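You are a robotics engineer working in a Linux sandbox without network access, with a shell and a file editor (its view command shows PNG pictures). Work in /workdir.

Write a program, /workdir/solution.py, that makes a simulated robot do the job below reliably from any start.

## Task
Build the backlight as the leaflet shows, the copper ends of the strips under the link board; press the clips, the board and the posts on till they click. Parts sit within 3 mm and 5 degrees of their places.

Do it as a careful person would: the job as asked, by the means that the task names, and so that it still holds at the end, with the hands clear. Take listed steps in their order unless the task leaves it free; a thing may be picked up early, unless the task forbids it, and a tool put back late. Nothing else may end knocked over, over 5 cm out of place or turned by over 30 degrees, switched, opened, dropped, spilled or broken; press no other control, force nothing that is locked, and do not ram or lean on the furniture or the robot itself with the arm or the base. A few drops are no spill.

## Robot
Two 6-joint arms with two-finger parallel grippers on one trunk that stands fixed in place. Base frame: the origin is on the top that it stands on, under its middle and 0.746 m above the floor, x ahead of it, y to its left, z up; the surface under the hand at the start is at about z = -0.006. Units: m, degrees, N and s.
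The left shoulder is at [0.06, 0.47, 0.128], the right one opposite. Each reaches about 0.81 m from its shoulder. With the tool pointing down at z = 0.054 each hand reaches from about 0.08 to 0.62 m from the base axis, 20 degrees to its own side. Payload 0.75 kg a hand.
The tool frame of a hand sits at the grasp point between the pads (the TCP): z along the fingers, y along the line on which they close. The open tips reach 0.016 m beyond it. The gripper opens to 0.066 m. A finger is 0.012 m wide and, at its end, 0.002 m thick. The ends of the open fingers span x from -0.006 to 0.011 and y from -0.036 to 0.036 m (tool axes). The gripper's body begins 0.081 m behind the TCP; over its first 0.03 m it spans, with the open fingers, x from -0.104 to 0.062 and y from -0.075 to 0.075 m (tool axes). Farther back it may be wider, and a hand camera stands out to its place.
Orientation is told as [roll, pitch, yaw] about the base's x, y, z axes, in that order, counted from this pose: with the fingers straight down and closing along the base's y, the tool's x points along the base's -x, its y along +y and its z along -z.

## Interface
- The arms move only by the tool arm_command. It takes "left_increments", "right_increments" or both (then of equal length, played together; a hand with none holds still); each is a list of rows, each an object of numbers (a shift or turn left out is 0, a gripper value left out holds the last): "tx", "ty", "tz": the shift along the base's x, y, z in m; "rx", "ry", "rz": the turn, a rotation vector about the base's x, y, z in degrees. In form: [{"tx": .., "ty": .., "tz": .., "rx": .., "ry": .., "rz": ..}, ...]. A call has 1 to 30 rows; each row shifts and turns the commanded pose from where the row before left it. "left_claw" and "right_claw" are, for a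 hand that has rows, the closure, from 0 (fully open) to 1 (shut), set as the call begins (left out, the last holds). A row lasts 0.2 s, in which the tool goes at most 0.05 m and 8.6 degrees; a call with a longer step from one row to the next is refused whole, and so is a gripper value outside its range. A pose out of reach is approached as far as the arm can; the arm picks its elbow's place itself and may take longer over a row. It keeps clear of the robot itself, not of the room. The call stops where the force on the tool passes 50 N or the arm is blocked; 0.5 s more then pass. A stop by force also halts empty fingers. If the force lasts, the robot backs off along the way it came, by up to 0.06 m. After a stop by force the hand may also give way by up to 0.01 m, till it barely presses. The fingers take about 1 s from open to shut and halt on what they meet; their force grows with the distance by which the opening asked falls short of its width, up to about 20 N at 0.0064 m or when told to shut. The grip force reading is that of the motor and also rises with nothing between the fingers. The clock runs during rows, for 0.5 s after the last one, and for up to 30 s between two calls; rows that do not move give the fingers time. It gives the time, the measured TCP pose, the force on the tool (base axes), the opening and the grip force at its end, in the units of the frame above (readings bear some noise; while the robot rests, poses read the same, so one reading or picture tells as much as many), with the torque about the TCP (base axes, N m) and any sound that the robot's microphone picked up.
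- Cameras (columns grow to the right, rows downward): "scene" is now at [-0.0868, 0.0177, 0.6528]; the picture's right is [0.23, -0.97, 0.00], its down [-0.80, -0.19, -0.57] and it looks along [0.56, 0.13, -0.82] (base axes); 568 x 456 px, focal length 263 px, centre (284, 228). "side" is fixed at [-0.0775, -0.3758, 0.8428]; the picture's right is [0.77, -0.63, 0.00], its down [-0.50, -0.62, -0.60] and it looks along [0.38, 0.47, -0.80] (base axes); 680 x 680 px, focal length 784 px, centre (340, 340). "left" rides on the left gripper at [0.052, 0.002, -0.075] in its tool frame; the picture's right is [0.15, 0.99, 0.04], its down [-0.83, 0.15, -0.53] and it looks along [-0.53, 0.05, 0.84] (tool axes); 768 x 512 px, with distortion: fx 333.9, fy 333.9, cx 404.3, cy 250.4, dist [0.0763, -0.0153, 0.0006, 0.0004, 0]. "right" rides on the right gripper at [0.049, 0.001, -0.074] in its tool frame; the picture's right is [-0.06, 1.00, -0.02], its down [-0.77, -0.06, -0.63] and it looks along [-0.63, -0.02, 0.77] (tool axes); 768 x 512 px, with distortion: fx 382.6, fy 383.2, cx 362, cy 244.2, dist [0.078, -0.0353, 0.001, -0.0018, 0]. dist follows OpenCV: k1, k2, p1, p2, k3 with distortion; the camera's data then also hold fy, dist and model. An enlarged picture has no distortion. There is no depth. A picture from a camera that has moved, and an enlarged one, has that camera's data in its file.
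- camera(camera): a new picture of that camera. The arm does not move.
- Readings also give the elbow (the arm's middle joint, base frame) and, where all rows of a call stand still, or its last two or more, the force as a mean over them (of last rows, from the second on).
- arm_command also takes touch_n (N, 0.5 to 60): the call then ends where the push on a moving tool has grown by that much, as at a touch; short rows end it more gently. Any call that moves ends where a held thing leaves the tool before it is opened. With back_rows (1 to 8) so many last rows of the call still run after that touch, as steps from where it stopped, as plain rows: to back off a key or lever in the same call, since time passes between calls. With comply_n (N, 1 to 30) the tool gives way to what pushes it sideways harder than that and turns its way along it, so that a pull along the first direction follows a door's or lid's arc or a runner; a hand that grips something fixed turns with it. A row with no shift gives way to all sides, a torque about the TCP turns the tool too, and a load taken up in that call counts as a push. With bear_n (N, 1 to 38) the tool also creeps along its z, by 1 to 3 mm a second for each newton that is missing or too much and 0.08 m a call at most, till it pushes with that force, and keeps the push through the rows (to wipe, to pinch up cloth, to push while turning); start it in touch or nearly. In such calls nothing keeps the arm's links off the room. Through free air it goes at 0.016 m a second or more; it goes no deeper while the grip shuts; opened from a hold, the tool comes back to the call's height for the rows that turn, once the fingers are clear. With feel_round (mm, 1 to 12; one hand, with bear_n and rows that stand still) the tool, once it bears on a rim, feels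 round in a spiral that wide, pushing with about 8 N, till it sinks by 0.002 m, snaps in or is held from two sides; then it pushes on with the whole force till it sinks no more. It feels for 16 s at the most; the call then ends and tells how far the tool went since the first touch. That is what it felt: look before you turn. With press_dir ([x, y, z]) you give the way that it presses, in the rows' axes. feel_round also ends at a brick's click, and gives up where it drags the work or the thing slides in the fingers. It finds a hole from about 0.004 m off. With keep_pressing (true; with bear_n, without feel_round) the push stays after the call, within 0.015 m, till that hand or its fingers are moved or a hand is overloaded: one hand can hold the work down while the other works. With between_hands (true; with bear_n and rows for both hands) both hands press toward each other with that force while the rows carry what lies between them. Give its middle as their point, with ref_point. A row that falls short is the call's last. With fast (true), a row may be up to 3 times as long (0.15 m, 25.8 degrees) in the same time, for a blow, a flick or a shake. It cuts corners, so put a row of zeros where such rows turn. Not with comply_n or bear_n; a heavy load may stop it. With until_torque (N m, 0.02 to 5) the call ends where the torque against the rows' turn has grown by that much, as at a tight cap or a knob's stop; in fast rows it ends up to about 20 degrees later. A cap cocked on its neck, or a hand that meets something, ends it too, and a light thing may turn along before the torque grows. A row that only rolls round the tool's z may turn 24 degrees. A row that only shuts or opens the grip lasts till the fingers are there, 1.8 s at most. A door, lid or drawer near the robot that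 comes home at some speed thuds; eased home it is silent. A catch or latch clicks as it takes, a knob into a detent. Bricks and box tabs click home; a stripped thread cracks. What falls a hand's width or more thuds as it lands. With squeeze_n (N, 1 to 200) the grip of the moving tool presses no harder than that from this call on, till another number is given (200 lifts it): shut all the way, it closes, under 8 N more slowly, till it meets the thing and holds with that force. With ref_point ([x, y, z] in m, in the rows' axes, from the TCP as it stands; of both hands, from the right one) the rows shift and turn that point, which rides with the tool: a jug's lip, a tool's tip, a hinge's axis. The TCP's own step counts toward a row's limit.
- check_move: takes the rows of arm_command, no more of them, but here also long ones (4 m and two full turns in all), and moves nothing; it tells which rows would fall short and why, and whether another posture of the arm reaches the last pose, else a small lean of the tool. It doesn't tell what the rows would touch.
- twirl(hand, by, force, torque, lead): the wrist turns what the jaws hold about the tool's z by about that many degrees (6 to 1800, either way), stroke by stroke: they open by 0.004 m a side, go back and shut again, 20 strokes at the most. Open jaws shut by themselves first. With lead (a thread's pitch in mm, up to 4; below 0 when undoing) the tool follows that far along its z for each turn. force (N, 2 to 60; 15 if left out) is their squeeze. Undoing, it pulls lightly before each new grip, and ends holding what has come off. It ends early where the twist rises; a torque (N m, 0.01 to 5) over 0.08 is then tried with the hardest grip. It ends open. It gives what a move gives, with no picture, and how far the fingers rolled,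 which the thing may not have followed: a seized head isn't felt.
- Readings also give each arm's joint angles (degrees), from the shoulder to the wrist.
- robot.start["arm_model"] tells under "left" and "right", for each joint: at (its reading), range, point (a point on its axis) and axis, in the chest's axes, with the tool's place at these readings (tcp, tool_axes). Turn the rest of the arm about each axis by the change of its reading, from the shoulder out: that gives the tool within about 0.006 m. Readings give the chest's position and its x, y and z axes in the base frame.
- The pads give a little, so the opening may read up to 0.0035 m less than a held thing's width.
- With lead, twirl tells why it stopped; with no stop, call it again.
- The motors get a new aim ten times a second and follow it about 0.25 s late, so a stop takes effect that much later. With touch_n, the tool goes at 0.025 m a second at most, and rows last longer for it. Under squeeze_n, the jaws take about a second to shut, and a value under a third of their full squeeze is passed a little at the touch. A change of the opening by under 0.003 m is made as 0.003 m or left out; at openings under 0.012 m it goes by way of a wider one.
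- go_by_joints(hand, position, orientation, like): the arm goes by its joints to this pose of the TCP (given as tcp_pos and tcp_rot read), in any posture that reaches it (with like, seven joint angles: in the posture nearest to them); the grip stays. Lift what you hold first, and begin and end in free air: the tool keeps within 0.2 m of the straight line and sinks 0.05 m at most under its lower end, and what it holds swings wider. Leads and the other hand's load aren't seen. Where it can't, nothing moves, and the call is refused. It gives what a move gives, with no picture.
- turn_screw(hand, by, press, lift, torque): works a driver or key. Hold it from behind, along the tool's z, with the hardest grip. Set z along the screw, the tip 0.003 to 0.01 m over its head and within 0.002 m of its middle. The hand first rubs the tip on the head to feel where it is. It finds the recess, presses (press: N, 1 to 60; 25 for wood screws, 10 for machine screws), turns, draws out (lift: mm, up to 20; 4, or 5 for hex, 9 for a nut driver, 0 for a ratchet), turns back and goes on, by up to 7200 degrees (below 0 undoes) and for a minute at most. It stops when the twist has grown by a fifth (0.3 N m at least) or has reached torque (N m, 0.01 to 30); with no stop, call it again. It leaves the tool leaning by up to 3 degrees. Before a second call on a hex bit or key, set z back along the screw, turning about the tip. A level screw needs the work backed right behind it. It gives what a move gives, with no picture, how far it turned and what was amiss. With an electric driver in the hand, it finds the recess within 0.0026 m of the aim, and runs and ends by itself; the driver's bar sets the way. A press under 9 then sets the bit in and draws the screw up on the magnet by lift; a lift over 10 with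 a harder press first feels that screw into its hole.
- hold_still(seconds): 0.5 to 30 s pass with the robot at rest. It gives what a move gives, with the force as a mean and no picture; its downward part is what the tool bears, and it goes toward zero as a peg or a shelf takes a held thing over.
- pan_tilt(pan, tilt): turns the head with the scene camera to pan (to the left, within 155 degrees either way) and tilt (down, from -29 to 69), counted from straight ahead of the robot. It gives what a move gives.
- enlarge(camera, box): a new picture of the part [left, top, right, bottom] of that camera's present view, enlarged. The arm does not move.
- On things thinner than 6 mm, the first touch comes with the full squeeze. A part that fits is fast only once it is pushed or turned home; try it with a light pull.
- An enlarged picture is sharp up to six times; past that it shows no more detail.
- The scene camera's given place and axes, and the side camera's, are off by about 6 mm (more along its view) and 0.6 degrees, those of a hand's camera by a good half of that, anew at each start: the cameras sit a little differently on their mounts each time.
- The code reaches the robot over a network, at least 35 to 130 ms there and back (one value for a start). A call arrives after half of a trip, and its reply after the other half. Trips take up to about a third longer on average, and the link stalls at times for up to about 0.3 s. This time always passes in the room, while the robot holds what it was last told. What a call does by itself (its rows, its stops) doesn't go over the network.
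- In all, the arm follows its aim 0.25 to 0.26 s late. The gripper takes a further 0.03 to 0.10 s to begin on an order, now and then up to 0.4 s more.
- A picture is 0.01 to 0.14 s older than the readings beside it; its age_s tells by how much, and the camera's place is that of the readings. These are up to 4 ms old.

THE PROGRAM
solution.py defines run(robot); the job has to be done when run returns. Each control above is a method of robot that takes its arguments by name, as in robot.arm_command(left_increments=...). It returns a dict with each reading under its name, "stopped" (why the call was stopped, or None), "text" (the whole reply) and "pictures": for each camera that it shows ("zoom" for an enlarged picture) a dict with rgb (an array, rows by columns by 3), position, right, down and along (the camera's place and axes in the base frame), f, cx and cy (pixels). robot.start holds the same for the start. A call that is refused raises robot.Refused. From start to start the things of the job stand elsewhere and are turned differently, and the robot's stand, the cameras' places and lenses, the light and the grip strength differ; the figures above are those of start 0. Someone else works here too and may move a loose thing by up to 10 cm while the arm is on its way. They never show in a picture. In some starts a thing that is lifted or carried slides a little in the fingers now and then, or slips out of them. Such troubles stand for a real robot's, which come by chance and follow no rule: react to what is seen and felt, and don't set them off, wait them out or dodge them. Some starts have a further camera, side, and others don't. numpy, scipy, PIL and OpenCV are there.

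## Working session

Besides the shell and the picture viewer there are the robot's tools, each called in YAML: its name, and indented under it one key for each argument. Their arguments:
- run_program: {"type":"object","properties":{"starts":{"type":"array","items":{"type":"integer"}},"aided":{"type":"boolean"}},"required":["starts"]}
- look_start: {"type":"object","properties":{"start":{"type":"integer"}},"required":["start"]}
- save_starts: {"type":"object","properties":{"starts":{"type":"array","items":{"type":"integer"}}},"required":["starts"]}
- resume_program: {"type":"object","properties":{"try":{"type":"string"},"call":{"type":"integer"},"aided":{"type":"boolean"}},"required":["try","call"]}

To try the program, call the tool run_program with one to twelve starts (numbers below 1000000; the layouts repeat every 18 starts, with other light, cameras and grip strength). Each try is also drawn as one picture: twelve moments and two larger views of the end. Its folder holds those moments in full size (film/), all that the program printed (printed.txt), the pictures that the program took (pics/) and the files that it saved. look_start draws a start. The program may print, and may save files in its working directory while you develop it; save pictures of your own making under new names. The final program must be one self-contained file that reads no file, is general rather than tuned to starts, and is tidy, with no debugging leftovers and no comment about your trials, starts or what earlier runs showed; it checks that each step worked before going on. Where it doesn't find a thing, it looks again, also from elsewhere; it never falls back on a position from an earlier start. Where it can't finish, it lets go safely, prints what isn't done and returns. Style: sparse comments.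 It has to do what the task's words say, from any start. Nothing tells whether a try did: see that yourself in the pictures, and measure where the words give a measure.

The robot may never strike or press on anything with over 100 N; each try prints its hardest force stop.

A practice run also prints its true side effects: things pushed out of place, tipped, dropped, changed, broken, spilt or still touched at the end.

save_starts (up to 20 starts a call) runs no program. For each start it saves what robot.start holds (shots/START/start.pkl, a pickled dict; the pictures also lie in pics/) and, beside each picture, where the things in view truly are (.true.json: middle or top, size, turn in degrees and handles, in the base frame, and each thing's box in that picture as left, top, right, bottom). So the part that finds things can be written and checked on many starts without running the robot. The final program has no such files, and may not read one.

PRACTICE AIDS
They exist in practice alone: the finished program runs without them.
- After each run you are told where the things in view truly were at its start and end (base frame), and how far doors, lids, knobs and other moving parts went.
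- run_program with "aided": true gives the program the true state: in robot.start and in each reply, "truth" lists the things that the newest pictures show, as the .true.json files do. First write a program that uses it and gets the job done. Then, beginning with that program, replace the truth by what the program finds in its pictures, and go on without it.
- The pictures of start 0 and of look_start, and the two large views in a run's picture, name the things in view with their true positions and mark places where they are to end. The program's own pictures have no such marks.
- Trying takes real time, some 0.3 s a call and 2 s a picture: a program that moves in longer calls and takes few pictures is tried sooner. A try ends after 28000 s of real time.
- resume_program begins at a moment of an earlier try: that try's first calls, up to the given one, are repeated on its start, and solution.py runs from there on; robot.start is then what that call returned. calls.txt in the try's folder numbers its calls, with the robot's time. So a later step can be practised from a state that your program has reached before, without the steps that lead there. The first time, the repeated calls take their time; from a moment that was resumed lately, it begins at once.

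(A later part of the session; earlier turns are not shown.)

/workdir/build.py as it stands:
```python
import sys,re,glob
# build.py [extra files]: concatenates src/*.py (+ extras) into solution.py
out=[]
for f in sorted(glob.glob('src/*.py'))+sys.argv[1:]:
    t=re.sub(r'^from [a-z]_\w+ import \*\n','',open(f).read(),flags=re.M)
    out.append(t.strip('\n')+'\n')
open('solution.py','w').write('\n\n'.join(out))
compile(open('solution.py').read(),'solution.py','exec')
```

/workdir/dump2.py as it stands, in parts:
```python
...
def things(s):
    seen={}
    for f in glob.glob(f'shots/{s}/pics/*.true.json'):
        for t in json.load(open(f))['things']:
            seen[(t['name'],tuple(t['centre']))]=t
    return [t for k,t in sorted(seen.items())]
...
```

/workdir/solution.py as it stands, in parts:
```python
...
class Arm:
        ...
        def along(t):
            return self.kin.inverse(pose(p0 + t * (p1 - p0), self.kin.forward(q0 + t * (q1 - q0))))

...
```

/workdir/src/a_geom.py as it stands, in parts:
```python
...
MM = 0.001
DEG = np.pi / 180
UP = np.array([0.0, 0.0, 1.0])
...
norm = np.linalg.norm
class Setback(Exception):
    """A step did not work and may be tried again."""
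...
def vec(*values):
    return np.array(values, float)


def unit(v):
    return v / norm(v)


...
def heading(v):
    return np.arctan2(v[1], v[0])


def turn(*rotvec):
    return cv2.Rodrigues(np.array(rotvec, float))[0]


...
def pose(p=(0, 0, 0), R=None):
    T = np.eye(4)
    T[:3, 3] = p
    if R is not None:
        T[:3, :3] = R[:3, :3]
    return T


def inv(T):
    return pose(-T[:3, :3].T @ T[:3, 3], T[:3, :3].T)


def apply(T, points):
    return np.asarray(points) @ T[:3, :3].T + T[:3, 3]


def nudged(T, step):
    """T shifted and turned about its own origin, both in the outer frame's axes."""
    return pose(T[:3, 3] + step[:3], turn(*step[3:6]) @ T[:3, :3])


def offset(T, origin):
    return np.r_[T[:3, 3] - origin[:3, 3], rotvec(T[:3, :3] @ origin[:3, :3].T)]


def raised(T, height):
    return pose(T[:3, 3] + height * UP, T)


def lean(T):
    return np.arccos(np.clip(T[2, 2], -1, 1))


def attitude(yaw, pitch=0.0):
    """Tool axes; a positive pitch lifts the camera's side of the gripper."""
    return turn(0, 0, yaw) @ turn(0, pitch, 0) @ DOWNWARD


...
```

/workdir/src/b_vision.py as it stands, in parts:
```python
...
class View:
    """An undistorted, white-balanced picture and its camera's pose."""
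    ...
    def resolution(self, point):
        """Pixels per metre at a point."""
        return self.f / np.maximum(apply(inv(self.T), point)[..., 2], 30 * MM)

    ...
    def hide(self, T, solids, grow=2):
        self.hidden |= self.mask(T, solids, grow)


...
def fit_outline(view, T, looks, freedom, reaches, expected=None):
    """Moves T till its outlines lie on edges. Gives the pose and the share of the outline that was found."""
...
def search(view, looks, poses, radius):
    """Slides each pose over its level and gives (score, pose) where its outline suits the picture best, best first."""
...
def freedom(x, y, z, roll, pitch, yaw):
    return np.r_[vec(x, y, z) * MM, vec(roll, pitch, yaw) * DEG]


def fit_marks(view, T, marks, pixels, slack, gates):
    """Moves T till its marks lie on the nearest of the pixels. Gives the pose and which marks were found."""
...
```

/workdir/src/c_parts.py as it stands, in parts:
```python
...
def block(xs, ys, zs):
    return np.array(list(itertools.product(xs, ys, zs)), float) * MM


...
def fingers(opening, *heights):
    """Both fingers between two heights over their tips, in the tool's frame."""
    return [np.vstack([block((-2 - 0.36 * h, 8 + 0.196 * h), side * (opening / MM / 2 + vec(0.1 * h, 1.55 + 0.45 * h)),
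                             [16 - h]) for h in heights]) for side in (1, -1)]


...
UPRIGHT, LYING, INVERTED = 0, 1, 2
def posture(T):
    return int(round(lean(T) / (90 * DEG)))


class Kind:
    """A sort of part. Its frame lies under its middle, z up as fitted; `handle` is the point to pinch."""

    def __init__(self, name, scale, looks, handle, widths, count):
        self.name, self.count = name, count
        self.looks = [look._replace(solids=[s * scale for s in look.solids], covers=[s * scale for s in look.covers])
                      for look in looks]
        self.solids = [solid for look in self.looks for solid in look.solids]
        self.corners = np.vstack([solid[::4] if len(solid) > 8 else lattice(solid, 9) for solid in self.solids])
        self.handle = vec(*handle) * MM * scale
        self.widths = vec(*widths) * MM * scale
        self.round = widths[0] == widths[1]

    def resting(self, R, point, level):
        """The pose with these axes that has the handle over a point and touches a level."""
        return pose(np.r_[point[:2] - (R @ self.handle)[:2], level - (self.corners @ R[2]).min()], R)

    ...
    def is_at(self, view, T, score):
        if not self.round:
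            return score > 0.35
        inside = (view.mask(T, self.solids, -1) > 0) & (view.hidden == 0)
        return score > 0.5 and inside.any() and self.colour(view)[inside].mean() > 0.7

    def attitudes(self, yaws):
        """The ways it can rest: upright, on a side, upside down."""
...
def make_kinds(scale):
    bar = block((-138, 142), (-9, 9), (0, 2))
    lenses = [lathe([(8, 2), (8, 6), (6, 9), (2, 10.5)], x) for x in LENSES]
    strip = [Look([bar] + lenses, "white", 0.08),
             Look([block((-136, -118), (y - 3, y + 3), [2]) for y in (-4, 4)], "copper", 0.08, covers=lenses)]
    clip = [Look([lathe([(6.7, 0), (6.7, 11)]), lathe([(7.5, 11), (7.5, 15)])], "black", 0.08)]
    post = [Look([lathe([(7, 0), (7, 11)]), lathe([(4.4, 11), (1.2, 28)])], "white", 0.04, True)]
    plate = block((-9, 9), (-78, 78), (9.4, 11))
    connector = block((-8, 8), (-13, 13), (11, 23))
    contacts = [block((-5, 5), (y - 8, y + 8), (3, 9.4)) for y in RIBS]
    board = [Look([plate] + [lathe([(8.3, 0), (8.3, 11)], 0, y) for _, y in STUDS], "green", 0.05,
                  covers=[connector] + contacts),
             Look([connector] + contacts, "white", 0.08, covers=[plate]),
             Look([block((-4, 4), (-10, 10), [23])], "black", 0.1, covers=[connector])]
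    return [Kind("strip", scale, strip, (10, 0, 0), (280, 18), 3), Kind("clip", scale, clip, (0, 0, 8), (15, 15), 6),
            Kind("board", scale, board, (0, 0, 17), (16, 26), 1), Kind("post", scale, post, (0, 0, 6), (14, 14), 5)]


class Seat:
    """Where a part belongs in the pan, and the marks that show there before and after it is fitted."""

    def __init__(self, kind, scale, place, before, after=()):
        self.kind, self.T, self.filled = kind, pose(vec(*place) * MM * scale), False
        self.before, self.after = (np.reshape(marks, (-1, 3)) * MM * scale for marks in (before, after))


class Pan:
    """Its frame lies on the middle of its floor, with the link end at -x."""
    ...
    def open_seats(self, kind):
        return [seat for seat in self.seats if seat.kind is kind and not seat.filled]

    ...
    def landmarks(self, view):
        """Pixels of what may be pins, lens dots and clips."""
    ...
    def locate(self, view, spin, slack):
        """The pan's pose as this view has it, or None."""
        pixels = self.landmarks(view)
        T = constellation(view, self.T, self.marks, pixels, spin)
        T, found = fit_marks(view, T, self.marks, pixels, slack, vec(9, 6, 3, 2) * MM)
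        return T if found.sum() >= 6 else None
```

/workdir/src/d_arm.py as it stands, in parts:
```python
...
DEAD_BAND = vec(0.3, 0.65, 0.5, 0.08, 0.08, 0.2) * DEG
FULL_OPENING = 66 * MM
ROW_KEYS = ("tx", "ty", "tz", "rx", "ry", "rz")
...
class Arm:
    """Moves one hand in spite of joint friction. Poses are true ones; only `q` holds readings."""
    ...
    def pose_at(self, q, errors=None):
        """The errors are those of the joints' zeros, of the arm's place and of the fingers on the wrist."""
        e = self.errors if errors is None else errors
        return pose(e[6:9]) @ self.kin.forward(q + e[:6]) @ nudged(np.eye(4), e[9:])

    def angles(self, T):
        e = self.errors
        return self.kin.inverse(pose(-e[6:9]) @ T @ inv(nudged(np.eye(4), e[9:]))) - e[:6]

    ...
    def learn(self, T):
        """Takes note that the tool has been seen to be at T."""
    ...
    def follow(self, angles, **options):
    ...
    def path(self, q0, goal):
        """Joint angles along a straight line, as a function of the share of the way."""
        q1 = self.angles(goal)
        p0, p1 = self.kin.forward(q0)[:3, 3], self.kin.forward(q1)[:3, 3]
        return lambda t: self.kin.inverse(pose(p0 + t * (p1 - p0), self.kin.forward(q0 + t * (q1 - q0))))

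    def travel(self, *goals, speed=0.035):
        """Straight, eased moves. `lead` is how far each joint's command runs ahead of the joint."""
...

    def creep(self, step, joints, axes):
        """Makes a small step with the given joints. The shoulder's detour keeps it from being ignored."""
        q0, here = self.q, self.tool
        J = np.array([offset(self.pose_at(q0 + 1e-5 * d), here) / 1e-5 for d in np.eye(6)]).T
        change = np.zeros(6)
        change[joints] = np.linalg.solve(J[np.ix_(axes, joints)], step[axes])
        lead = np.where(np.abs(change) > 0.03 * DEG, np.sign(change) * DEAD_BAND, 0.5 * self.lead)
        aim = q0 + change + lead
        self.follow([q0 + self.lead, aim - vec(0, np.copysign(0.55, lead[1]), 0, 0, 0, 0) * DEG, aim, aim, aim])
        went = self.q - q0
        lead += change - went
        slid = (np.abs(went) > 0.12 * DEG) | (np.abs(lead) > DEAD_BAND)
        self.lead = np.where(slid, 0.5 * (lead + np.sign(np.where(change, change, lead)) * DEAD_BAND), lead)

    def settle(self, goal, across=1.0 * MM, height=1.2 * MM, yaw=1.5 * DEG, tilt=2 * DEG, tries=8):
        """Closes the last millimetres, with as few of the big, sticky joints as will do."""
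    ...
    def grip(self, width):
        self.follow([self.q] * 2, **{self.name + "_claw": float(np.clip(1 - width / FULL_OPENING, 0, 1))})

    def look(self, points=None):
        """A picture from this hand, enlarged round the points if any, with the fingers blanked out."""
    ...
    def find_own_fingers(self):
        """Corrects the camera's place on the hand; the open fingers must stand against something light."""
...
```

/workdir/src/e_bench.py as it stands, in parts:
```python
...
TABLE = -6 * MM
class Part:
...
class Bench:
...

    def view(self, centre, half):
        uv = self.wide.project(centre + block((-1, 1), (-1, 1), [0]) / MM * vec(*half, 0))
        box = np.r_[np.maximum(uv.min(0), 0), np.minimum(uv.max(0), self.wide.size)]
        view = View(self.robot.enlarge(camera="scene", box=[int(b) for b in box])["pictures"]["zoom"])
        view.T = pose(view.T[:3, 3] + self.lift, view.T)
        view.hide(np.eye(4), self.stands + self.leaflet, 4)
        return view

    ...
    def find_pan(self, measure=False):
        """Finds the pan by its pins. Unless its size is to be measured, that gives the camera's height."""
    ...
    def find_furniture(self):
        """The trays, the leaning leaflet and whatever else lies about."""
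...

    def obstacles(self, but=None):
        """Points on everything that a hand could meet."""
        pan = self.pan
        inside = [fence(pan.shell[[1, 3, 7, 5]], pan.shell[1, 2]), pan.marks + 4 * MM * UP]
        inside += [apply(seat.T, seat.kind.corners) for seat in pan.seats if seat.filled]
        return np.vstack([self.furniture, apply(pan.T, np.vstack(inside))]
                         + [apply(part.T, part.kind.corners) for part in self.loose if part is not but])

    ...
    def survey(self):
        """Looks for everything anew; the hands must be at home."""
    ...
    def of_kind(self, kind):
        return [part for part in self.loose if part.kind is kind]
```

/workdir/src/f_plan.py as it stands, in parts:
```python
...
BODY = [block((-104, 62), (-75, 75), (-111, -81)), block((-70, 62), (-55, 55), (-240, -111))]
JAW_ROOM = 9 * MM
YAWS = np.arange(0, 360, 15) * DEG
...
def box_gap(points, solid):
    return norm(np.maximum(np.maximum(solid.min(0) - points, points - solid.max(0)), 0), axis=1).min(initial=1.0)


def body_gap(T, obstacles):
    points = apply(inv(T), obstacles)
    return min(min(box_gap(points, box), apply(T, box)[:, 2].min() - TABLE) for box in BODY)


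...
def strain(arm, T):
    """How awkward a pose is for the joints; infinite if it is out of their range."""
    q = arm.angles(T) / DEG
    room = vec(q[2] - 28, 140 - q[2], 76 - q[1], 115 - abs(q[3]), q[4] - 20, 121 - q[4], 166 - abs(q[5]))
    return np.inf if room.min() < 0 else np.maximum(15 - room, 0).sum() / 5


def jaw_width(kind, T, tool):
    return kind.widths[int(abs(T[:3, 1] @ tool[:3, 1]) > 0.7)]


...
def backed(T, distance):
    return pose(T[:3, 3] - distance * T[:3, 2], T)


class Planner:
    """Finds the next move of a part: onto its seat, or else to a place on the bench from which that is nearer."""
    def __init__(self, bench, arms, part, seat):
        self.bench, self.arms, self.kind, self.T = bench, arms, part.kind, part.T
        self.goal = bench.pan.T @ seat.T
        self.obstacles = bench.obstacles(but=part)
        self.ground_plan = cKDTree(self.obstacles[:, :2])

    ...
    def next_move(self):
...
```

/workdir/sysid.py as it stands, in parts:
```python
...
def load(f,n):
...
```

```bash
cd /workdir && python3 - <<'E'
s=open('src/f_plan.py').read()
s=s.replace("bench.obstacles(but=part)","bench.obstacles(part, seat)")
open('src/f_plan.py','w').write(s)
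s=open('src/e_bench.py').read()
s=s.replace("def obstacles(self, but=None):","def obstacles(self, *but):").replace("if part is not but])","if part not in but])")
s=s.replace(''', pan.marks + 4 * MM * UP]
''',''']
        inside += [seat.before + 4 * MM * UP for seat in pan.seats if seat not in but]
''')
open('src/e_bench.py','w').write(s)
s=open('src/c_parts.py').read()
s=s.replace("handle, widths, count):","handle, widths, count, stroke):").replace("        self.round = widths[0] == widths[1]\n","        self.round = widths[0] == widths[1]\n        self.stroke = stroke * MM * scale\n")
s=s.replace('''`handle` is the point to pinch."""''','''`handle` is the point to pinch,
    `stroke` the way from the top of its pins to its seat."""''')
a=s.index('    return [Kind("strip"');b=s.index('class Seat')
s=s[:a]+'''    return [Kind("strip", scale, strip, (10, 0, 0), (280, 18), 3, 9),
            Kind("clip", scale, clip, (0, 0, 8), (15, 15), 6, 7),
            Kind("board", scale, board, (0, 0, 17), (16, 26), 1, 10.6),
            Kind("post", scale, post, (0, 0, 6), (14, 14), 5, 7)]


'''+s[b:]
open('src/c_parts.py','w').write(s)
s=open('src/d_arm.py').read()
s=s.replace('''    def creep(''','''    def jacobian(self):
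        here = self.tool
        return np.array([offset(self.pose_at(self.q + 1e-5 * d), here) / 1e-5 for d in np.eye(6)]).T

    def bear(self, force):
        """Leads the joints on so far that a resting tool pushes down with about this force."""
        torque = -force * self.jacobian()[2]
        lead = torque / STIFFNESS + DEAD_BAND * np.sign(torque) * vec(0, 1, 1, 0, 0, 0)
        aim = self.q + lead
        self.follow(list(np.linspace(self.q + self.lead, aim, 4)) + [aim])
        self.lead = aim - self.q

    def creep(''')
s=s.replace('''        q0, here = self.q, self.tool
        J = np.array([offset(self.pose_at(q0 + 1e-5 * d), here) / 1e-5 for d in np.eye(6)]).T
''','''        q0, J = self.q, self.jacobian()
''')
s=s.replace("FULL_OPENING =","STIFFNESS = vec(100, 400, 300, 60, 60, 30)\nFULL_OPENING =",1)
open('src/d_arm.py','w').write(s)
E
cat > src/g_job.py <<'E'
from f_plan import *
# ---------------------------------------------------------------- the job

CRUISE = TABLE + 50 * MM


def reaches(view, T, *millimetres):
    return [int(max(3, m * MM * view.resolution(T[:3, 3]))) for m in millimetres]


def spun(kind, T, angle):
    """T turned about the vertical through the part's handle."""
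    middle = apply(T, kind.handle)
    return pose(middle, turn(0, 0, angle)) @ pose(-middle) @ T


class Job:
    def __init__(self, robot):
        self.arms = [Arm(robot, "left"), Arm(robot, "right")]
        self.bench = Bench(robot, self.arms)

    @property
    def pan(self):
        return self.bench.pan

    def go_home(self, arm):
        if norm(offset(arm.tool, arm.home)[:3]) > 30 * MM:
            self.fly(arm, arm.home)

    def fly(self, arm, goal):
        """Up, across and down, as low as is safe and round the tall things."""
        if goal is not arm.home:
            self.go_home(self.arms[arm is self.arms[0]])
        boxes = BODY + [np.vstack(fingers(arm.width, 0))] + ([apply(arm.held, arm.load.kind.corners)] if arm.load else [])
        obstacles = self.bench.obstacles(arm.load)
        tall = obstacles[obstacles[:, 2] > CRUISE - 8 * MM]

        def stages(*stops):
            return [arm.pose_at(along(t)) for along in (arm.path(arm.angles(a), b) for a, b in zip(stops, stops[1:]))
                    for t in np.linspace(0, 1, 16)]

        def lifted(T, poses):
            return raised(T, max(0, CRUISE - T[2, 3] - min((np.vstack(boxes) @ P[2, :3]).min() for P in poses)))

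        def room(route):
            return min(box_gap(apply(inv(T), tall), box) for T in stages(*route) for box in boxes)

        sweep = stages(arm.tool, goal)
        first, last = lifted(arm.tool, sweep), lifted(goal, sweep)
        routes = [[first, last]]
        side = np.sign(arm.kin.shoulder[1])
        for x, y in itertools.product((0.3, 0.25, 0.35), (0.15, 0.25)):
            via = vec(x, side * y, min(first[2, 3], last[2, 3]))
            routes.append([first, pose(via, first), pose(via, last), last])
        enough = min(20 * MM, room([first, first]) - 2 * MM, room([last, last]) - 2 * MM)
        route = next((route for route in routes if room(route) >= enough), None) or max(routes, key=room)
        stops = [arm.tool] + route + [goal]
        arm.travel(*[b for a, b in zip(stops, stops[1:]) if norm(offset(a, b)) > 1e-6])

    def sight(self, arm):
        """Where the tool truly is, going by the pan."""
        T = self.pan.locate(arm.look(), 12 * DEG, freedom(20, 20, 20, 4, 4, 4))
        return None if T is None else self.pan.T @ inv(T) @ arm.tool

    def overlook(self, arm, yaw, pitch, height):
        """A pose from which the hand's camera has the pan in view."""
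        centre = self.pan.T[:3, 3]
        R = attitude(heading(centre - arm.kin.shoulder) + yaw * DEG, pitch * DEG)
        T = pose(centre + height * UP - 0.7 * height * (R @ arm.camera[:3, 2]) * vec(1, 1, 0), R)
        back = unit((arm.kin.shoulder + vec(0.12, 0, 0) - centre) * vec(1, 1, 0))
        poses = (pose(T[:3, 3] + distance * back, R) for distance in np.arange(0, 0.25, 0.01))
        return next((T for T in poses if strain(arm, T) < 3 and body_gap(T, self.bench.furniture) > 35 * MM), None)

    def measure_size(self, arm):
        """With the fingertips on the pan's floor, the camera's height and so the pan's size are known."""
        planner = Planner(self.bench, self.arms, Part(self.pan.kinds[0], self.pan.T), self.pan.seats[0])
        poses = [self.pan.T @ pose((0, 0, 16 * MM), attitude(yaw)) for yaw in (0, np.pi)]
        touch = min(poses, key=lambda T: strain(arm, T) + abs(arm.angles(T)[5]))
        self.fly(arm, raised(touch, 15 * MM))
        arm.settle(raised(touch, 15 * MM), across=2 * MM, height=3 * MM)
        arm.travel(raised(touch, -4 * MM), speed=5 * MM)
        arm.bear(4)
        tool = self.sight(arm)
        arm.travel(raised(touch, 50 * MM))
        if tool is not None:
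            tips, camera = apply(tool, np.vstack(fingers(arm.width, 0)))[:, 2].min(), (tool @ arm.camera)[2, 3]
            self.bench.pan = Pan(self.pan.scale * (camera - tips) / (camera - self.pan.T[2, 3]), self.pan.T)

    def calibrate(self):
        for arm in self.arms:
            arm.travel(arm.home)
        self.bench.aim()
        self.bench.find_pan(measure=True)
        self.bench.find_furniture()
        for arm in self.arms:
            self.fly(arm, self.overlook(arm, 0, 0, 0.13))
            arm.find_own_fingers()
            if arm is self.arms[0]:
                arm.learn(self.sight(arm))
                self.measure_size(arm)
                arm.sightings.clear()
            for yaw, pitch, height in ((0, 0, 0.09), (70, 30, 0.12), (70, -25, 0.12), (-70, 0, 0.13), (-70, 30, 0.12), (0, 0, 0.15)):
                T = self.overlook(arm, yaw, pitch, height)
                if T is not None:
                    self.fly(arm, T)
                    T = self.sight(arm)
                if T is not None:
                    arm.learn(T)

    def inspect(self, arm, part):
        """Finds a part exactly, from just above it."""
        kind = part.kind
        view = arm.look(part.middle + block((-40, 40), (-40, 40), [0]) if kind.round else None)
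        spins = np.arange(-3, 3.1, 1) if not kind.round else (-7, 0, 7) if posture(part.T) == LYING else (0,)
        score, T = search(view, kind.looks, [spun(kind, part.T, a * DEG) for a in spins], 14 * MM)[0]
        if kind.round and score < 0.65:
            level = self.bench.level(part.middle)
            score, T = search(view, kind.looks, [kind.resting(R, part.middle, level) for R in kind.attitudes(YAWS)], 20 * MM)[0]
        if not kind.is_at(view, T, score):
            raise Setback(f"the {kind.name} is not where it was seen")
        part.T, share = fit_outline(view, T, kind.looks, freedom(3, 3, 1, 0.3, 0.3, 5), reaches(view, T, 2.5, 1.5, 1, 0.6, 0.6))

    def pick(self, arm, part, take):
        kind, planned = part.kind, part.T
        grasp = inv(planned) @ take
        width = jaw_width(kind, planned, take)
        arm.grip(width + (JAW_ROOM if kind.round else 30 * MM))
        self.fly(arm, backed(take, 32 * MM))
        self.inspect(arm, part)
        if part.T[:3, 2] @ planned[:3, 2] < np.cos(20 * DEG):
            return False
        take = part.T @ grasp
        if not kind.round:
            arm.grip(width + JAW_ROOM)
        arm.travel(backed(take, 13 * MM), speed=10 * MM)
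        arm.settle(backed(take, 13 * MM), across=1.5 * MM, height=3 * MM, tilt=1.5 * DEG)
        arm.settle(take, across=1 * MM, height=0.8 * MM, yaw=1 * DEG, tilt=3 * DEG)
        missed = offset(inv(arm.tool) @ part.T, inv(grasp))
        arm.grip(0)
        if not width - 6 * MM < arm.width < width + 2 * MM:
            raise Setback(f"the fingers did not get the {kind.name}")
        arm.load, arm.held = part, nudged(inv(grasp), missed * vec(1, 0, 1, 0, 1, 0))
        return True

    def let_go(self, arm):
        arm.grip(arm.width + JAW_ROOM + 2 * MM)
        arm.load = None
        arm.travel(raised(backed(arm.tool, 15 * MM), 15 * MM), speed=10 * MM)

    def set_down(self, arm, put):
        self.fly(arm, raised(put, 10 * MM))
        arm.settle(raised(put, 6 * MM), across=3 * MM, height=3 * MM, yaw=3 * DEG)
        arm.creep(np.r_[0, 0, put[2, 3] - arm.tool[2, 3] - 1 * MM, 0, 0, 0], [1, 3, 4, 5], [0, 1, 2, 5])
        arm.look(apply(arm.tool, block((-30, 30), (-30, 30), [10])))
        self.let_go(arm)
        arm.look()

    def aim(self, arm, place):
        """Measures the part in the hand and the pins under it; gives the tool's pose with the part on its seat."""
        kind = arm.load.kind
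        view = arm.look((self.pan.T @ place)[:3, 3] + block((-30, 30), (-30, 30), (0, 30)) if kind.round else None)
        T = arm.tool @ arm.held
        score, found = search(view, kind.looks, [T], 5 * MM)[0]
        T, share = fit_outline(view, found, kind.looks, freedom(1, 1, 0.5, 0.5, 0.5, 0.5), reaches(view, T, 1.5, 1, 0.6, 0.6), T)
        view.hide(T, kind.solids, 3)
        pan, found = fit_marks(view, self.pan.T, self.pan.marks, self.pan.landmarks(view), freedom(4, 4, 0.7, 0.2, 0.2, 0.7), vec(10, 6, 3, 2) * MM)
        if not found.any():
            raise Setback("the pins are not where they were")
        return pan @ place @ inv(arm.held)

    def fit(self, arm, seat, place):
        kind = seat.kind
        put = self.pan.T @ place @ inv(arm.held)
        hover = raised(put, kind.stroke + 7 * MM) @ pose((-8 * MM * kind.round, 0, 0))
        self.fly(arm, hover)
        arm.settle(hover, across=2 * MM, height=2 * MM, tilt=1 * DEG)
        put = self.aim(arm, place)
        arm.settle(raised(put, kind.stroke + 2 * MM), across=0.4 * MM, height=1 * MM, yaw=(2 if kind.round else 0.25) * DEG)
        say('over', arm, put)
        arm.look(apply(arm.tool, block((-30, 30), (-30, 30), [10])) if kind.round else None)
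        for depth in (kind.stroke - 3 * MM, 0, 0):
            arm.creep(offset(raised(put, depth), arm.tool), [1, 3, 4, 5], [0, 1, 2, 5])
            say('down', arm, put)
        clicks = arm.clicks
        for force in (4,) if kind.name == "strip" else (4, 10, 16, 22, 28):
            arm.bear(force)
            say('bear %d' % force, arm, put)
            if arm.clicks > clicks:
                break
        arm.look(apply(arm.tool, block((-30, 30), (-30, 30), [10])) if kind.round else None)
        arm.bear(0)
        self.let_go(arm)
        arm.look()
        seat.filled = True

    def advance(self, kind):
        """Takes one more part of this kind to its seat."""
        seat = self.pan.open_seats(kind)[0]
        if not self.bench.of_kind(kind):
            raise Setback(f"no loose {kind.name} is to be seen")
        part = self.bench.of_kind(kind)[0]
        for _ in range(6):
            move = Planner(self.bench, self.arms, part, seat).next_move()
            landing = move.put @ inv(move.take) @ part.T
            if not self.pick(move.arm, part, move.take):
                continue
            if move.result is None:
                self.fit(move.arm, seat, inv(self.pan.T) @ landing)
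                self.bench.loose.remove(part)
                return
            self.set_down(move.arm, landing @ inv(move.arm.held))
            part.T = move.result

    def take_stock(self):
        for arm in self.arms:
            if arm.load:
                self.let_go(arm)
            self.go_home(arm)
        self.bench.survey()
E
python3 - <<'E'
s=open('/workdir/src/e_bench.py').read()
s=s.replace('''    def view(self, centre''','''    def aim(self):
        self.robot.pan_tilt(pan=0, tilt=58)
        self.wide = View(self.robot.camera(camera="scene")["pictures"]["scene"])

    def view(self, centre''')
open('/workdir/src/e_bench.py','w').write(s)
E
cat > exp/log.py <<'E'
import pickle,time,traceback,os,sys
np.set_printoptions(linewidth=200,formatter={'float':lambda x:'%.1f'%x})
_LOG=open('log.txt','w',buffering=1)
class S: t=0;n=0;job=None;view=None;stack=[];truth=None
def P(*a): print('%4d %3d'%(S.t,S.n),*a,file=_LOG)
def fmt(e): return '%s%s'%(e[:3]/MM,e[3:]/DEG)
def say(tag,arm,put): P('  ',tag,fmt(offset(arm.tool,put)),'F',arm.force,'w%.1f'%(arm.width/MM),'lead',arm.lead/DEG,'clicks',arm.clicks)
_REC=open('rec.pkl','wb')
def rec(**k): pickle.dump(dict(k,n=S.n,t=S.t,where=list(S.stack)),_REC);_REC.flush()
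class Spy:
    def __init__(s,r): s.r=r;s.start=r.start;s.Refused=r.Refused
    def __getattr__(s,name):
        def f(**k):
            r=getattr(s.r,name)(**k);S.n+=1;S.t=r.get('t',S.t)
            if r.get('truth'): rec(what='truth',truth=r['truth'])
            extra=[l for l in r['text'].split('\n') if not l.startswith(('t:','left_','right_','chest','head'))]
            if name=='arm_command':
                if extra: P('   TEXT',extra)
                rec(what='cmd',k=k,r={a:b for a,b in r.items() if a not in('text','pictures','truth')})
            return r
        return f
def wrap_fn(owner,name,after=None,before=None):
    f=owner[name] if isinstance(owner,dict) else getattr(owner,name)
    def g(*a,**k):
        if before: before(*a,**k)
        S.stack.append(name)
        try: r=f(*a,**k)
        finally: S.stack.pop()
        if after: after(r,*a,**k)
        return r
    if isinstance(owner,dict): owner[name]=g
    else: setattr(owner,name,g)
def _kind(looks): return next((k.name for k in S.job.pan.kinds if k.looks[0].solids is looks[0].solids),'x')
def _search(r,view,looks,poses,radius):
    if 'survey' not in S.stack: P('   search',_kind(looks),'%.2f'%r[0][0],fmt(offset(r[0][1],poses[len(poses)//2])))
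def _fit(r,view,T,looks,fr,re,expected=None):
    E=T if expected is None else expected;e=offset(r[0],E);A=min(S.job.arms,key=lambda a:norm(a.tool[:3,3]-view.T[:3,3]));R=A.tool[:3,:3].T
    P('   outline',_kind(looks),'%.2f'%r[1],'tool axes',fmt(np.r_[R@e[:3],R@e[3:]]))
    rec(what='outline',kind=_kind(looks),cam=view.T,T=r[0],T0=E,scale=S.job.pan.scale,tool=A.tool,w=A.width,pan=S.job.pan.T)
def _marks(r,view,T,*a): P('   marks',r[1].sum(),fmt(offset(r[0],T)))
def _look(v,arm,*a): rec(what='look',arm=arm.name,cam=v.T,tool=arm.tool,w=arm.width,pan=S.job.pan.T,scale=S.job.pan.scale,held=arm.held,kind=arm.load and arm.load.kind.name,filled=[s.filled for s in S.job.pan.seats])
def _view(v,b,*a): rec(what='scene',cam=v.T,pan=b.pan.T,scale=b.pan.scale,filled=[s.filled for s in b.pan.seats],lift=b.lift.copy())
def _settle(r,arm,goal,**k): P('   settled',S.n-S.n0,fmt(offset(arm.tool,goal)))
wrap_fn(globals(),'search',_search);wrap_fn(globals(),'fit_outline',_fit);wrap_fn(globals(),'fit_marks',_marks)
wrap_fn(Arm,'look',_look);wrap_fn(Bench,'view',_view);wrap_fn(Arm,'settle',_settle,lambda *a,**k:setattr(S,'n0',S.n))
wrap_fn(Arm,'bear',lambda r,a,f:rec(what='bear',q=a.q,lead=a.lead,F=a.force,J=a.jacobian()))
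wrap_fn(Arm,'creep');wrap_fn(Arm,'travel')
wrap_fn(Arm,'learn',lambda r,a,T:P('   learn',a.name,a.errors[:6]/DEG,a.errors[6:12]/MM,'res',fmt(offset(T,a.tool))))
wrap_fn(Bench,'survey',lambda r,b,*a,**k:P('SURVEY scale %.3f'%b.pan.scale,b.pan.T[:2,3]/MM,*['%s%d(%d,%d)%d'%(p.kind.name[0],posture(p.T),*p.middle[:2]/MM,p.score*100) for p in b.loose]))
wrap_fn(Planner,'next_move',lambda m,p:P('MOVE',p.kind.name,posture(p.T),m.arm.name,'cost %.1f'%m.cost,'take',m.take[:2,3]/MM,'lean %d'%(180-lean(m.take)/DEG),'seat' if m.result is None else 'put',m.put[:2,3]/MM,'lean %d'%(180-lean(m.put)/DEG)))
wrap_fn(Job,'pick',lambda r,j,a,*k:P('  picked',r,'w %.1f'%(a.width/MM)))
for _n in [n for n,v in vars(Job).items() if callable(v) and n not in('pick','__init__')]: wrap_fn(Job,_n)
_init=Setback.__init__
def _sb(self,*a): _init(self,*a);P('SETBACK',*a,S.stack)
Setback.__init__=_sb
_ji=Job.__init__
def _j(self,robot): S.job=self;_ji(self,Spy(robot))
Job.__init__=_j
E
cat > exp/e7.py <<'E'
def run(robot):
    job=Job(robot)
    try:
        job.calibrate();job.take_stock()
        for kind,n in zip(job.pan.kinds,(3,2,1,2)):
            for _ in range(n):
                try: job.advance(kind)
                except Setback: job.take_stock()
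        job.take_stock()
    except Exception: P(traceback.format_exc())
    print(' '*2500)
E
python3 build.py exp/log.py exp/e7.py
```

```text
(no output)
```

run_program:
  starts: [2,3]
  aided: true

```text
start 2: the program ran to its end; ended at 190 s after 124 calls; force stops 0; side effects: none; picture: runs/010_start2/film.png
truly, at the start (base frame, m): backlight pan middle [0.312, 0.112, 0.01], turned 2.0 degrees; backlight strip middle [0.31, 0.503, 0.016], turned 179.0 degrees; backlight strip middle [0.352, 0.433, 0.016], turned 175.0 degrees; backlight strip middle [0.351, 0.387, 0.016], turned 0.0 degrees; black strip clip middle [0.228, -0.198, 0.009], turned 89.0 degrees; black strip clip middle [0.251, -0.158, 0.009], turned 65.0 degrees; black strip clip middle [0.24, -0.051, 0.005], turned 48.0 degrees; black strip clip middle [0.35, -0.101, 0.009], turned 139.0 degrees; black strip clip middle [0.328, -0.138, 0.009], turned -176.0 degrees; black strip clip middle [0.268, -0.112, 0.009], turned 162.0 degrees; white diffuser post middle [0.305, -0.197, 0.008], turned -180.0 degrees; white diffuser post middle [0.386, -0.131, 0.015], turned -7.0 degrees; white diffuser post middle [0.385, -0.195, 0.015], turned 112.0 degrees; white diffuser post middle [0.428, -0.203, 0.008], turned -70.0 degrees; white diffuser post middle [0.455, -0.094, 0.008], turned -62.0 degrees; green link board middle [0.341, -0.243, 0.01], turned -96.0 degrees
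truly, at the end (base frame, m): backlight pan middle [0.295, 0.207, 0.01], turned 2.0 degrees; backlight strip middle [0.31, 0.503, 0.016], turned 179.0 degrees; backlight strip middle [0.352, 0.433, 0.016], turned 175.0 degrees; backlight strip middle [0.351, 0.387, 0.016], turned 0.0 degrees; black strip clip middle [0.228, -0.198, 0.009], turned 89.0 degrees; black strip clip middle [0.251, -0.158, 0.009], turned 65.0 degrees; black strip clip middle [0.24, -0.051, 0.005], turned 48.0 degrees; black strip clip middle [0.35, -0.101, 0.009], turned 139.0 degrees; black strip clip middle [0.328, -0.138, 0.009], turned -176.0 degrees; black strip clip middle [0.268, -0.112, 0.009], turned 162.0 degrees; white diffuser post middle [0.305, -0.197, 0.008], turned -180.0 degrees; white diffuser post middle [0.386, -0.131, 0.015], turned -7.0 degrees; white diffuser post middle [0.385, -0.195, 0.015], turned 112.0 degrees; white diffuser post middle [0.428, -0.203, 0.008], turned -70.0 degrees; white diffuser post middle [0.455, -0.094, 0.008], turned -62.0 degrees; green link board middle [0.341, -0.243, 0.01], turned -96.0 degrees

start 3: the program ran to its end; ended at 469 s after 287 calls; force stops 0; side effects: none; picture: runs/010_start3/film.png
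truly, at the start (base frame, m): backlight pan middle [0.329, 0.098, 0.01], turned -95.0 degrees; backlight strip middle [0.376, 0.408, 0.016], turned -180.0 degrees; backlight strip middle [0.382, 0.366, 0.016], turned 175.0 degrees; backlight strip middle [0.382, 0.331, 0.016], turned 176.0 degrees; black strip clip middle [0.197, -0.186, 0.009], turned -12.0 degrees; black strip clip middle [0.207, -0.108, 0.005], turned 136.0 degrees; black strip clip middle [0.238, -0.192, 0.009], turned -50.0 degrees; black strip clip middle [0.259, -0.104, 0.005], turned 117.0 degrees; black strip clip middle [0.312, -0.123, 0.005], turned 12.0 degrees; black strip clip middle [0.255, -0.277, 0.009], turned -66.0 degrees; white diffuser post middle [0.332, -0.2, 0.015], turned 39.0 degrees; white diffuser post middle [0.226, -0.234, 0.009], turned 169.0 degrees; white diffuser post middle [0.179, -0.271, 0.009], turned 116.0 degrees; white diffuser post middle [0.374, -0.324, 0.009], turned -77.0 degrees; white diffuser post middle [0.485, -0.226, 0.004], turned -116.0 degrees; green link board middle [0.273, -0.322, 0.013], turned 79.0 degrees
truly, at the end (base frame, m): backlight pan middle [0.329, 0.098, 0.01], turned -95.0 degrees; backlight strip middle [0.376, 0.408, 0.016], turned -180.0 degrees; backlight strip middle [0.382, 0.366, 0.016], turned 175.0 degrees; backlight strip middle [0.382, 0.325, 0.016], turned 178.0 degrees; black strip clip middle [0.197, -0.186, 0.009], turned -12.0 degrees; black strip clip middle [0.207, -0.108, 0.005], turned 136.0 degrees; black strip clip middle [0.238, -0.192, 0.009], turned -50.0 degrees; black strip clip middle [0.269, 0.162, 0.021], turned 127.0 degrees; black strip clip middle [0.334, 0.156, 0.02], turned 37.0 degrees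; black strip clip middle [0.255, -0.277, 0.009], turned -66.0 degrees; white diffuser post middle [0.332, -0.2, 0.015], turned 39.0 degrees; white diffuser post middle [0.226, -0.237, 0.009], turned -91.0 degrees; white diffuser post middle [0.366, 0.153, 0.019], turned 151.0 degrees; white diffuser post middle [0.376, -0.323, 0.009], turned 15.0 degrees; white diffuser post middle [0.485, -0.226, 0.004], turned -116.0 degrees; green link board middle [0.341, 0.202, 0.019], turned -95.0 degrees
```

```bash
cd /workdir && ls -la . src exp runs
```

```text
.:
total 204
drwxr-xr-x  9 agent agent  4096 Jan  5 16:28 .
drwxr-xr-x 22 root  root   4096 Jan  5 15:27 ..
-rw-r--r--  1 agent agent  2636 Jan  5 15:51 ba.py
-rw-r--r--  1 agent agent   369 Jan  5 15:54 build.py
-rw-r--r--  1 agent agent  1414 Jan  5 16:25 dev.py
-rw-r--r--  1 agent agent   753 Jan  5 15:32 dump.py
-rw-r--r--  1 agent agent   801 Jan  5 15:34 dump2.py
-rw-r--r--  1 agent agent  1948 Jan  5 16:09 errmodel.py
drwxr-xr-x  2 agent agent  4096 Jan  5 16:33 exp
-rw-r--r--  1 agent agent  2260 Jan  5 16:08 fingermodel.py
-rw-r--r--  1 agent agent  1070 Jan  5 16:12 lay.py
-rw-r--r--  1 agent agent   609 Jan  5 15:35 mont.py
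-rw-r--r--  1 agent agent  3511 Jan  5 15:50 panmodel.py
-rw-r--r--  1 agent agent  2152 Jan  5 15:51 partmodel.py
drwxr-xr-x  2 agent agent  4096 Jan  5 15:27 pics
drwxr-xr-x 26 agent agent  4096 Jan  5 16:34 runs
drwxr-xr-x 22 agent agent  4096 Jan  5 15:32 shots
-rw-r--r--  1 agent agent 62263 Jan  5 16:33 solution.py
drwxr-xr-x  2 agent agent  4096 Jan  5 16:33 src
drwxr-xr-x  3 agent agent  4096 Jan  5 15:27 start0
-rw-r--r--  1 agent agent   864 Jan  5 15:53 steps.py
-rw-r--r--  1 agent agent  1616 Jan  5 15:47 sysid.py
-rw-r--r--  1 agent agent   837 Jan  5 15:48 sysid2.py
-rw-r--r--  1 agent agent   709 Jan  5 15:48 sysid3.py
-rw-r--r--  1 agent agent  1875 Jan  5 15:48 sysid4.py
-rw-r--r--  1 agent agent   237 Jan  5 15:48 sysid5.py
-rw-r--r--  1 agent agent   539 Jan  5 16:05 sysid6.py
-rw-r--r--  1 agent agent   835 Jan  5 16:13 t1.py
-rw-r--r--  1 agent agent  1110 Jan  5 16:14 t2.py
-rw-r--r--  1 agent agent   820 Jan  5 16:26 t3.py
-rw-r--r--  1 agent agent   557 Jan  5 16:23 t4.py
-rw-r--r--  1 agent agent  1460 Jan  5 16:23 t5.py
-rw-r--r--  1 agent agent   446 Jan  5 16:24 t6.py
-rw-r--r--  1 agent agent   589 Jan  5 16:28 t7.py
drwxr-xr-x  2 agent agent  4096 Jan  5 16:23 v

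exp:
total 44
drwxr-xr-x 2 agent agent 4096 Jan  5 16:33 .
drwxr-xr-x 9 agent agent 4096 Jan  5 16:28 ..
-rw-r--r-- 1 agent agent 2577 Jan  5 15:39 base.py
-rw-r--r-- 1 agent agent 1385 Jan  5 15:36 e1.py
-rw-r--r-- 1 agent agent 2034 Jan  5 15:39 e2.py
-rw-r--r-- 1 agent agent 1253 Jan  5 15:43 e3.py
-rw-r--r-- 1 agent agent 2824 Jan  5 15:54 e4.py
-rw-r--r-- 1 agent agent  847 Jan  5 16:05 e5.py
-rw-r--r-- 1 agent agent 3045 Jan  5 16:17 e6.py
-rw-r--r-- 1 agent agent  349 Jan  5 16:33 e7.py
-rw-r--r-- 1 agent agent 3970 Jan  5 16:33 log.py

runs:
total 104
drwxr-xr-x 26 agent agent 4096 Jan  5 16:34 .
drwxr-xr-x  9 agent agent 4096 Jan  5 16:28 ..
drwxr-xr-x  4 agent agent 4096 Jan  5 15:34 002_start0
drwxr-xr-x  4 agent agent 4096 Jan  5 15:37 003_start0
drwxr-xr-x  4 agent agent 4096 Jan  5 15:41 004_start0
drwxr-xr-x  4 agent agent 4096 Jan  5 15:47 005_start0
drwxr-xr-x  4 agent agent 4096 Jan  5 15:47 005_start1
drwxr-xr-x  4 agent agent 4096 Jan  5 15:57 006_start1
drwxr-xr-x  4 agent agent 4096 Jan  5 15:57 006_start12
drwxr-xr-x  4 agent agent 4096 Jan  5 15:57 006_start14
drwxr-xr-x  4 agent agent 4096 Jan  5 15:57 006_start2
drwxr-xr-x  4 agent agent 4096 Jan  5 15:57 006_start3
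drwxr-xr-x  4 agent agent 4096 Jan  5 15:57 006_start7
drwxr-xr-x  4 agent agent 4096 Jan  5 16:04 007_start2
drwxr-xr-x  4 agent agent 4096 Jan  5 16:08 008_start2
drwxr-xr-x  4 agent agent 4096 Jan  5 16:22 009_start0
drwxr-xr-x  4 agent agent 4096 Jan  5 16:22 009_start1
drwxr-xr-x  4 agent agent 4096 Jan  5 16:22 009_start2
drwxr-xr-x  4 agent agent 4096 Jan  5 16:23 009_start3
drwxr-xr-x  4 agent agent 4096 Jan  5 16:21 009_start4
drwxr-xr-x  4 agent agent 4096 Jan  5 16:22 009_start5
drwxr-xr-x  4 agent agent 4096 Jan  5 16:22 009_start6
drwxr-xr-x  4 agent agent 4096 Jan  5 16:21 009_start7
drwxr-xr-x  4 agent agent 4096 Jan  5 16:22 009_start8
drwxr-xr-x  4 agent agent 4096 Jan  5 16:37 010_start2
drwxr-xr-x  4 agent agent 4096 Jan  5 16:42 010_start3

src:
total 72
drwxr-xr-x 2 agent agent  4096 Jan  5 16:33 .
drwxr-xr-x 9 agent agent  4096 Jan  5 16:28 ..
-rw-r--r-- 1 agent agent  3346 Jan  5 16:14 a_geom.py
-rw-r--r-- 1 agent agent 11875 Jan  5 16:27 b_vision.py
-rw-r--r-- 1 agent agent  7115 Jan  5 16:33 c_parts.py
-rw-r--r-- 1 agent agent  7713 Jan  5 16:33 d_arm.py
-rw-r--r-- 1 agent agent  9672 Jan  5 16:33 e_bench.py
-rw-r--r-- 1 agent agent  7838 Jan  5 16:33 f_plan.py
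-rw-r--r-- 1 agent agent 10498 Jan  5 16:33 g_job.py
```

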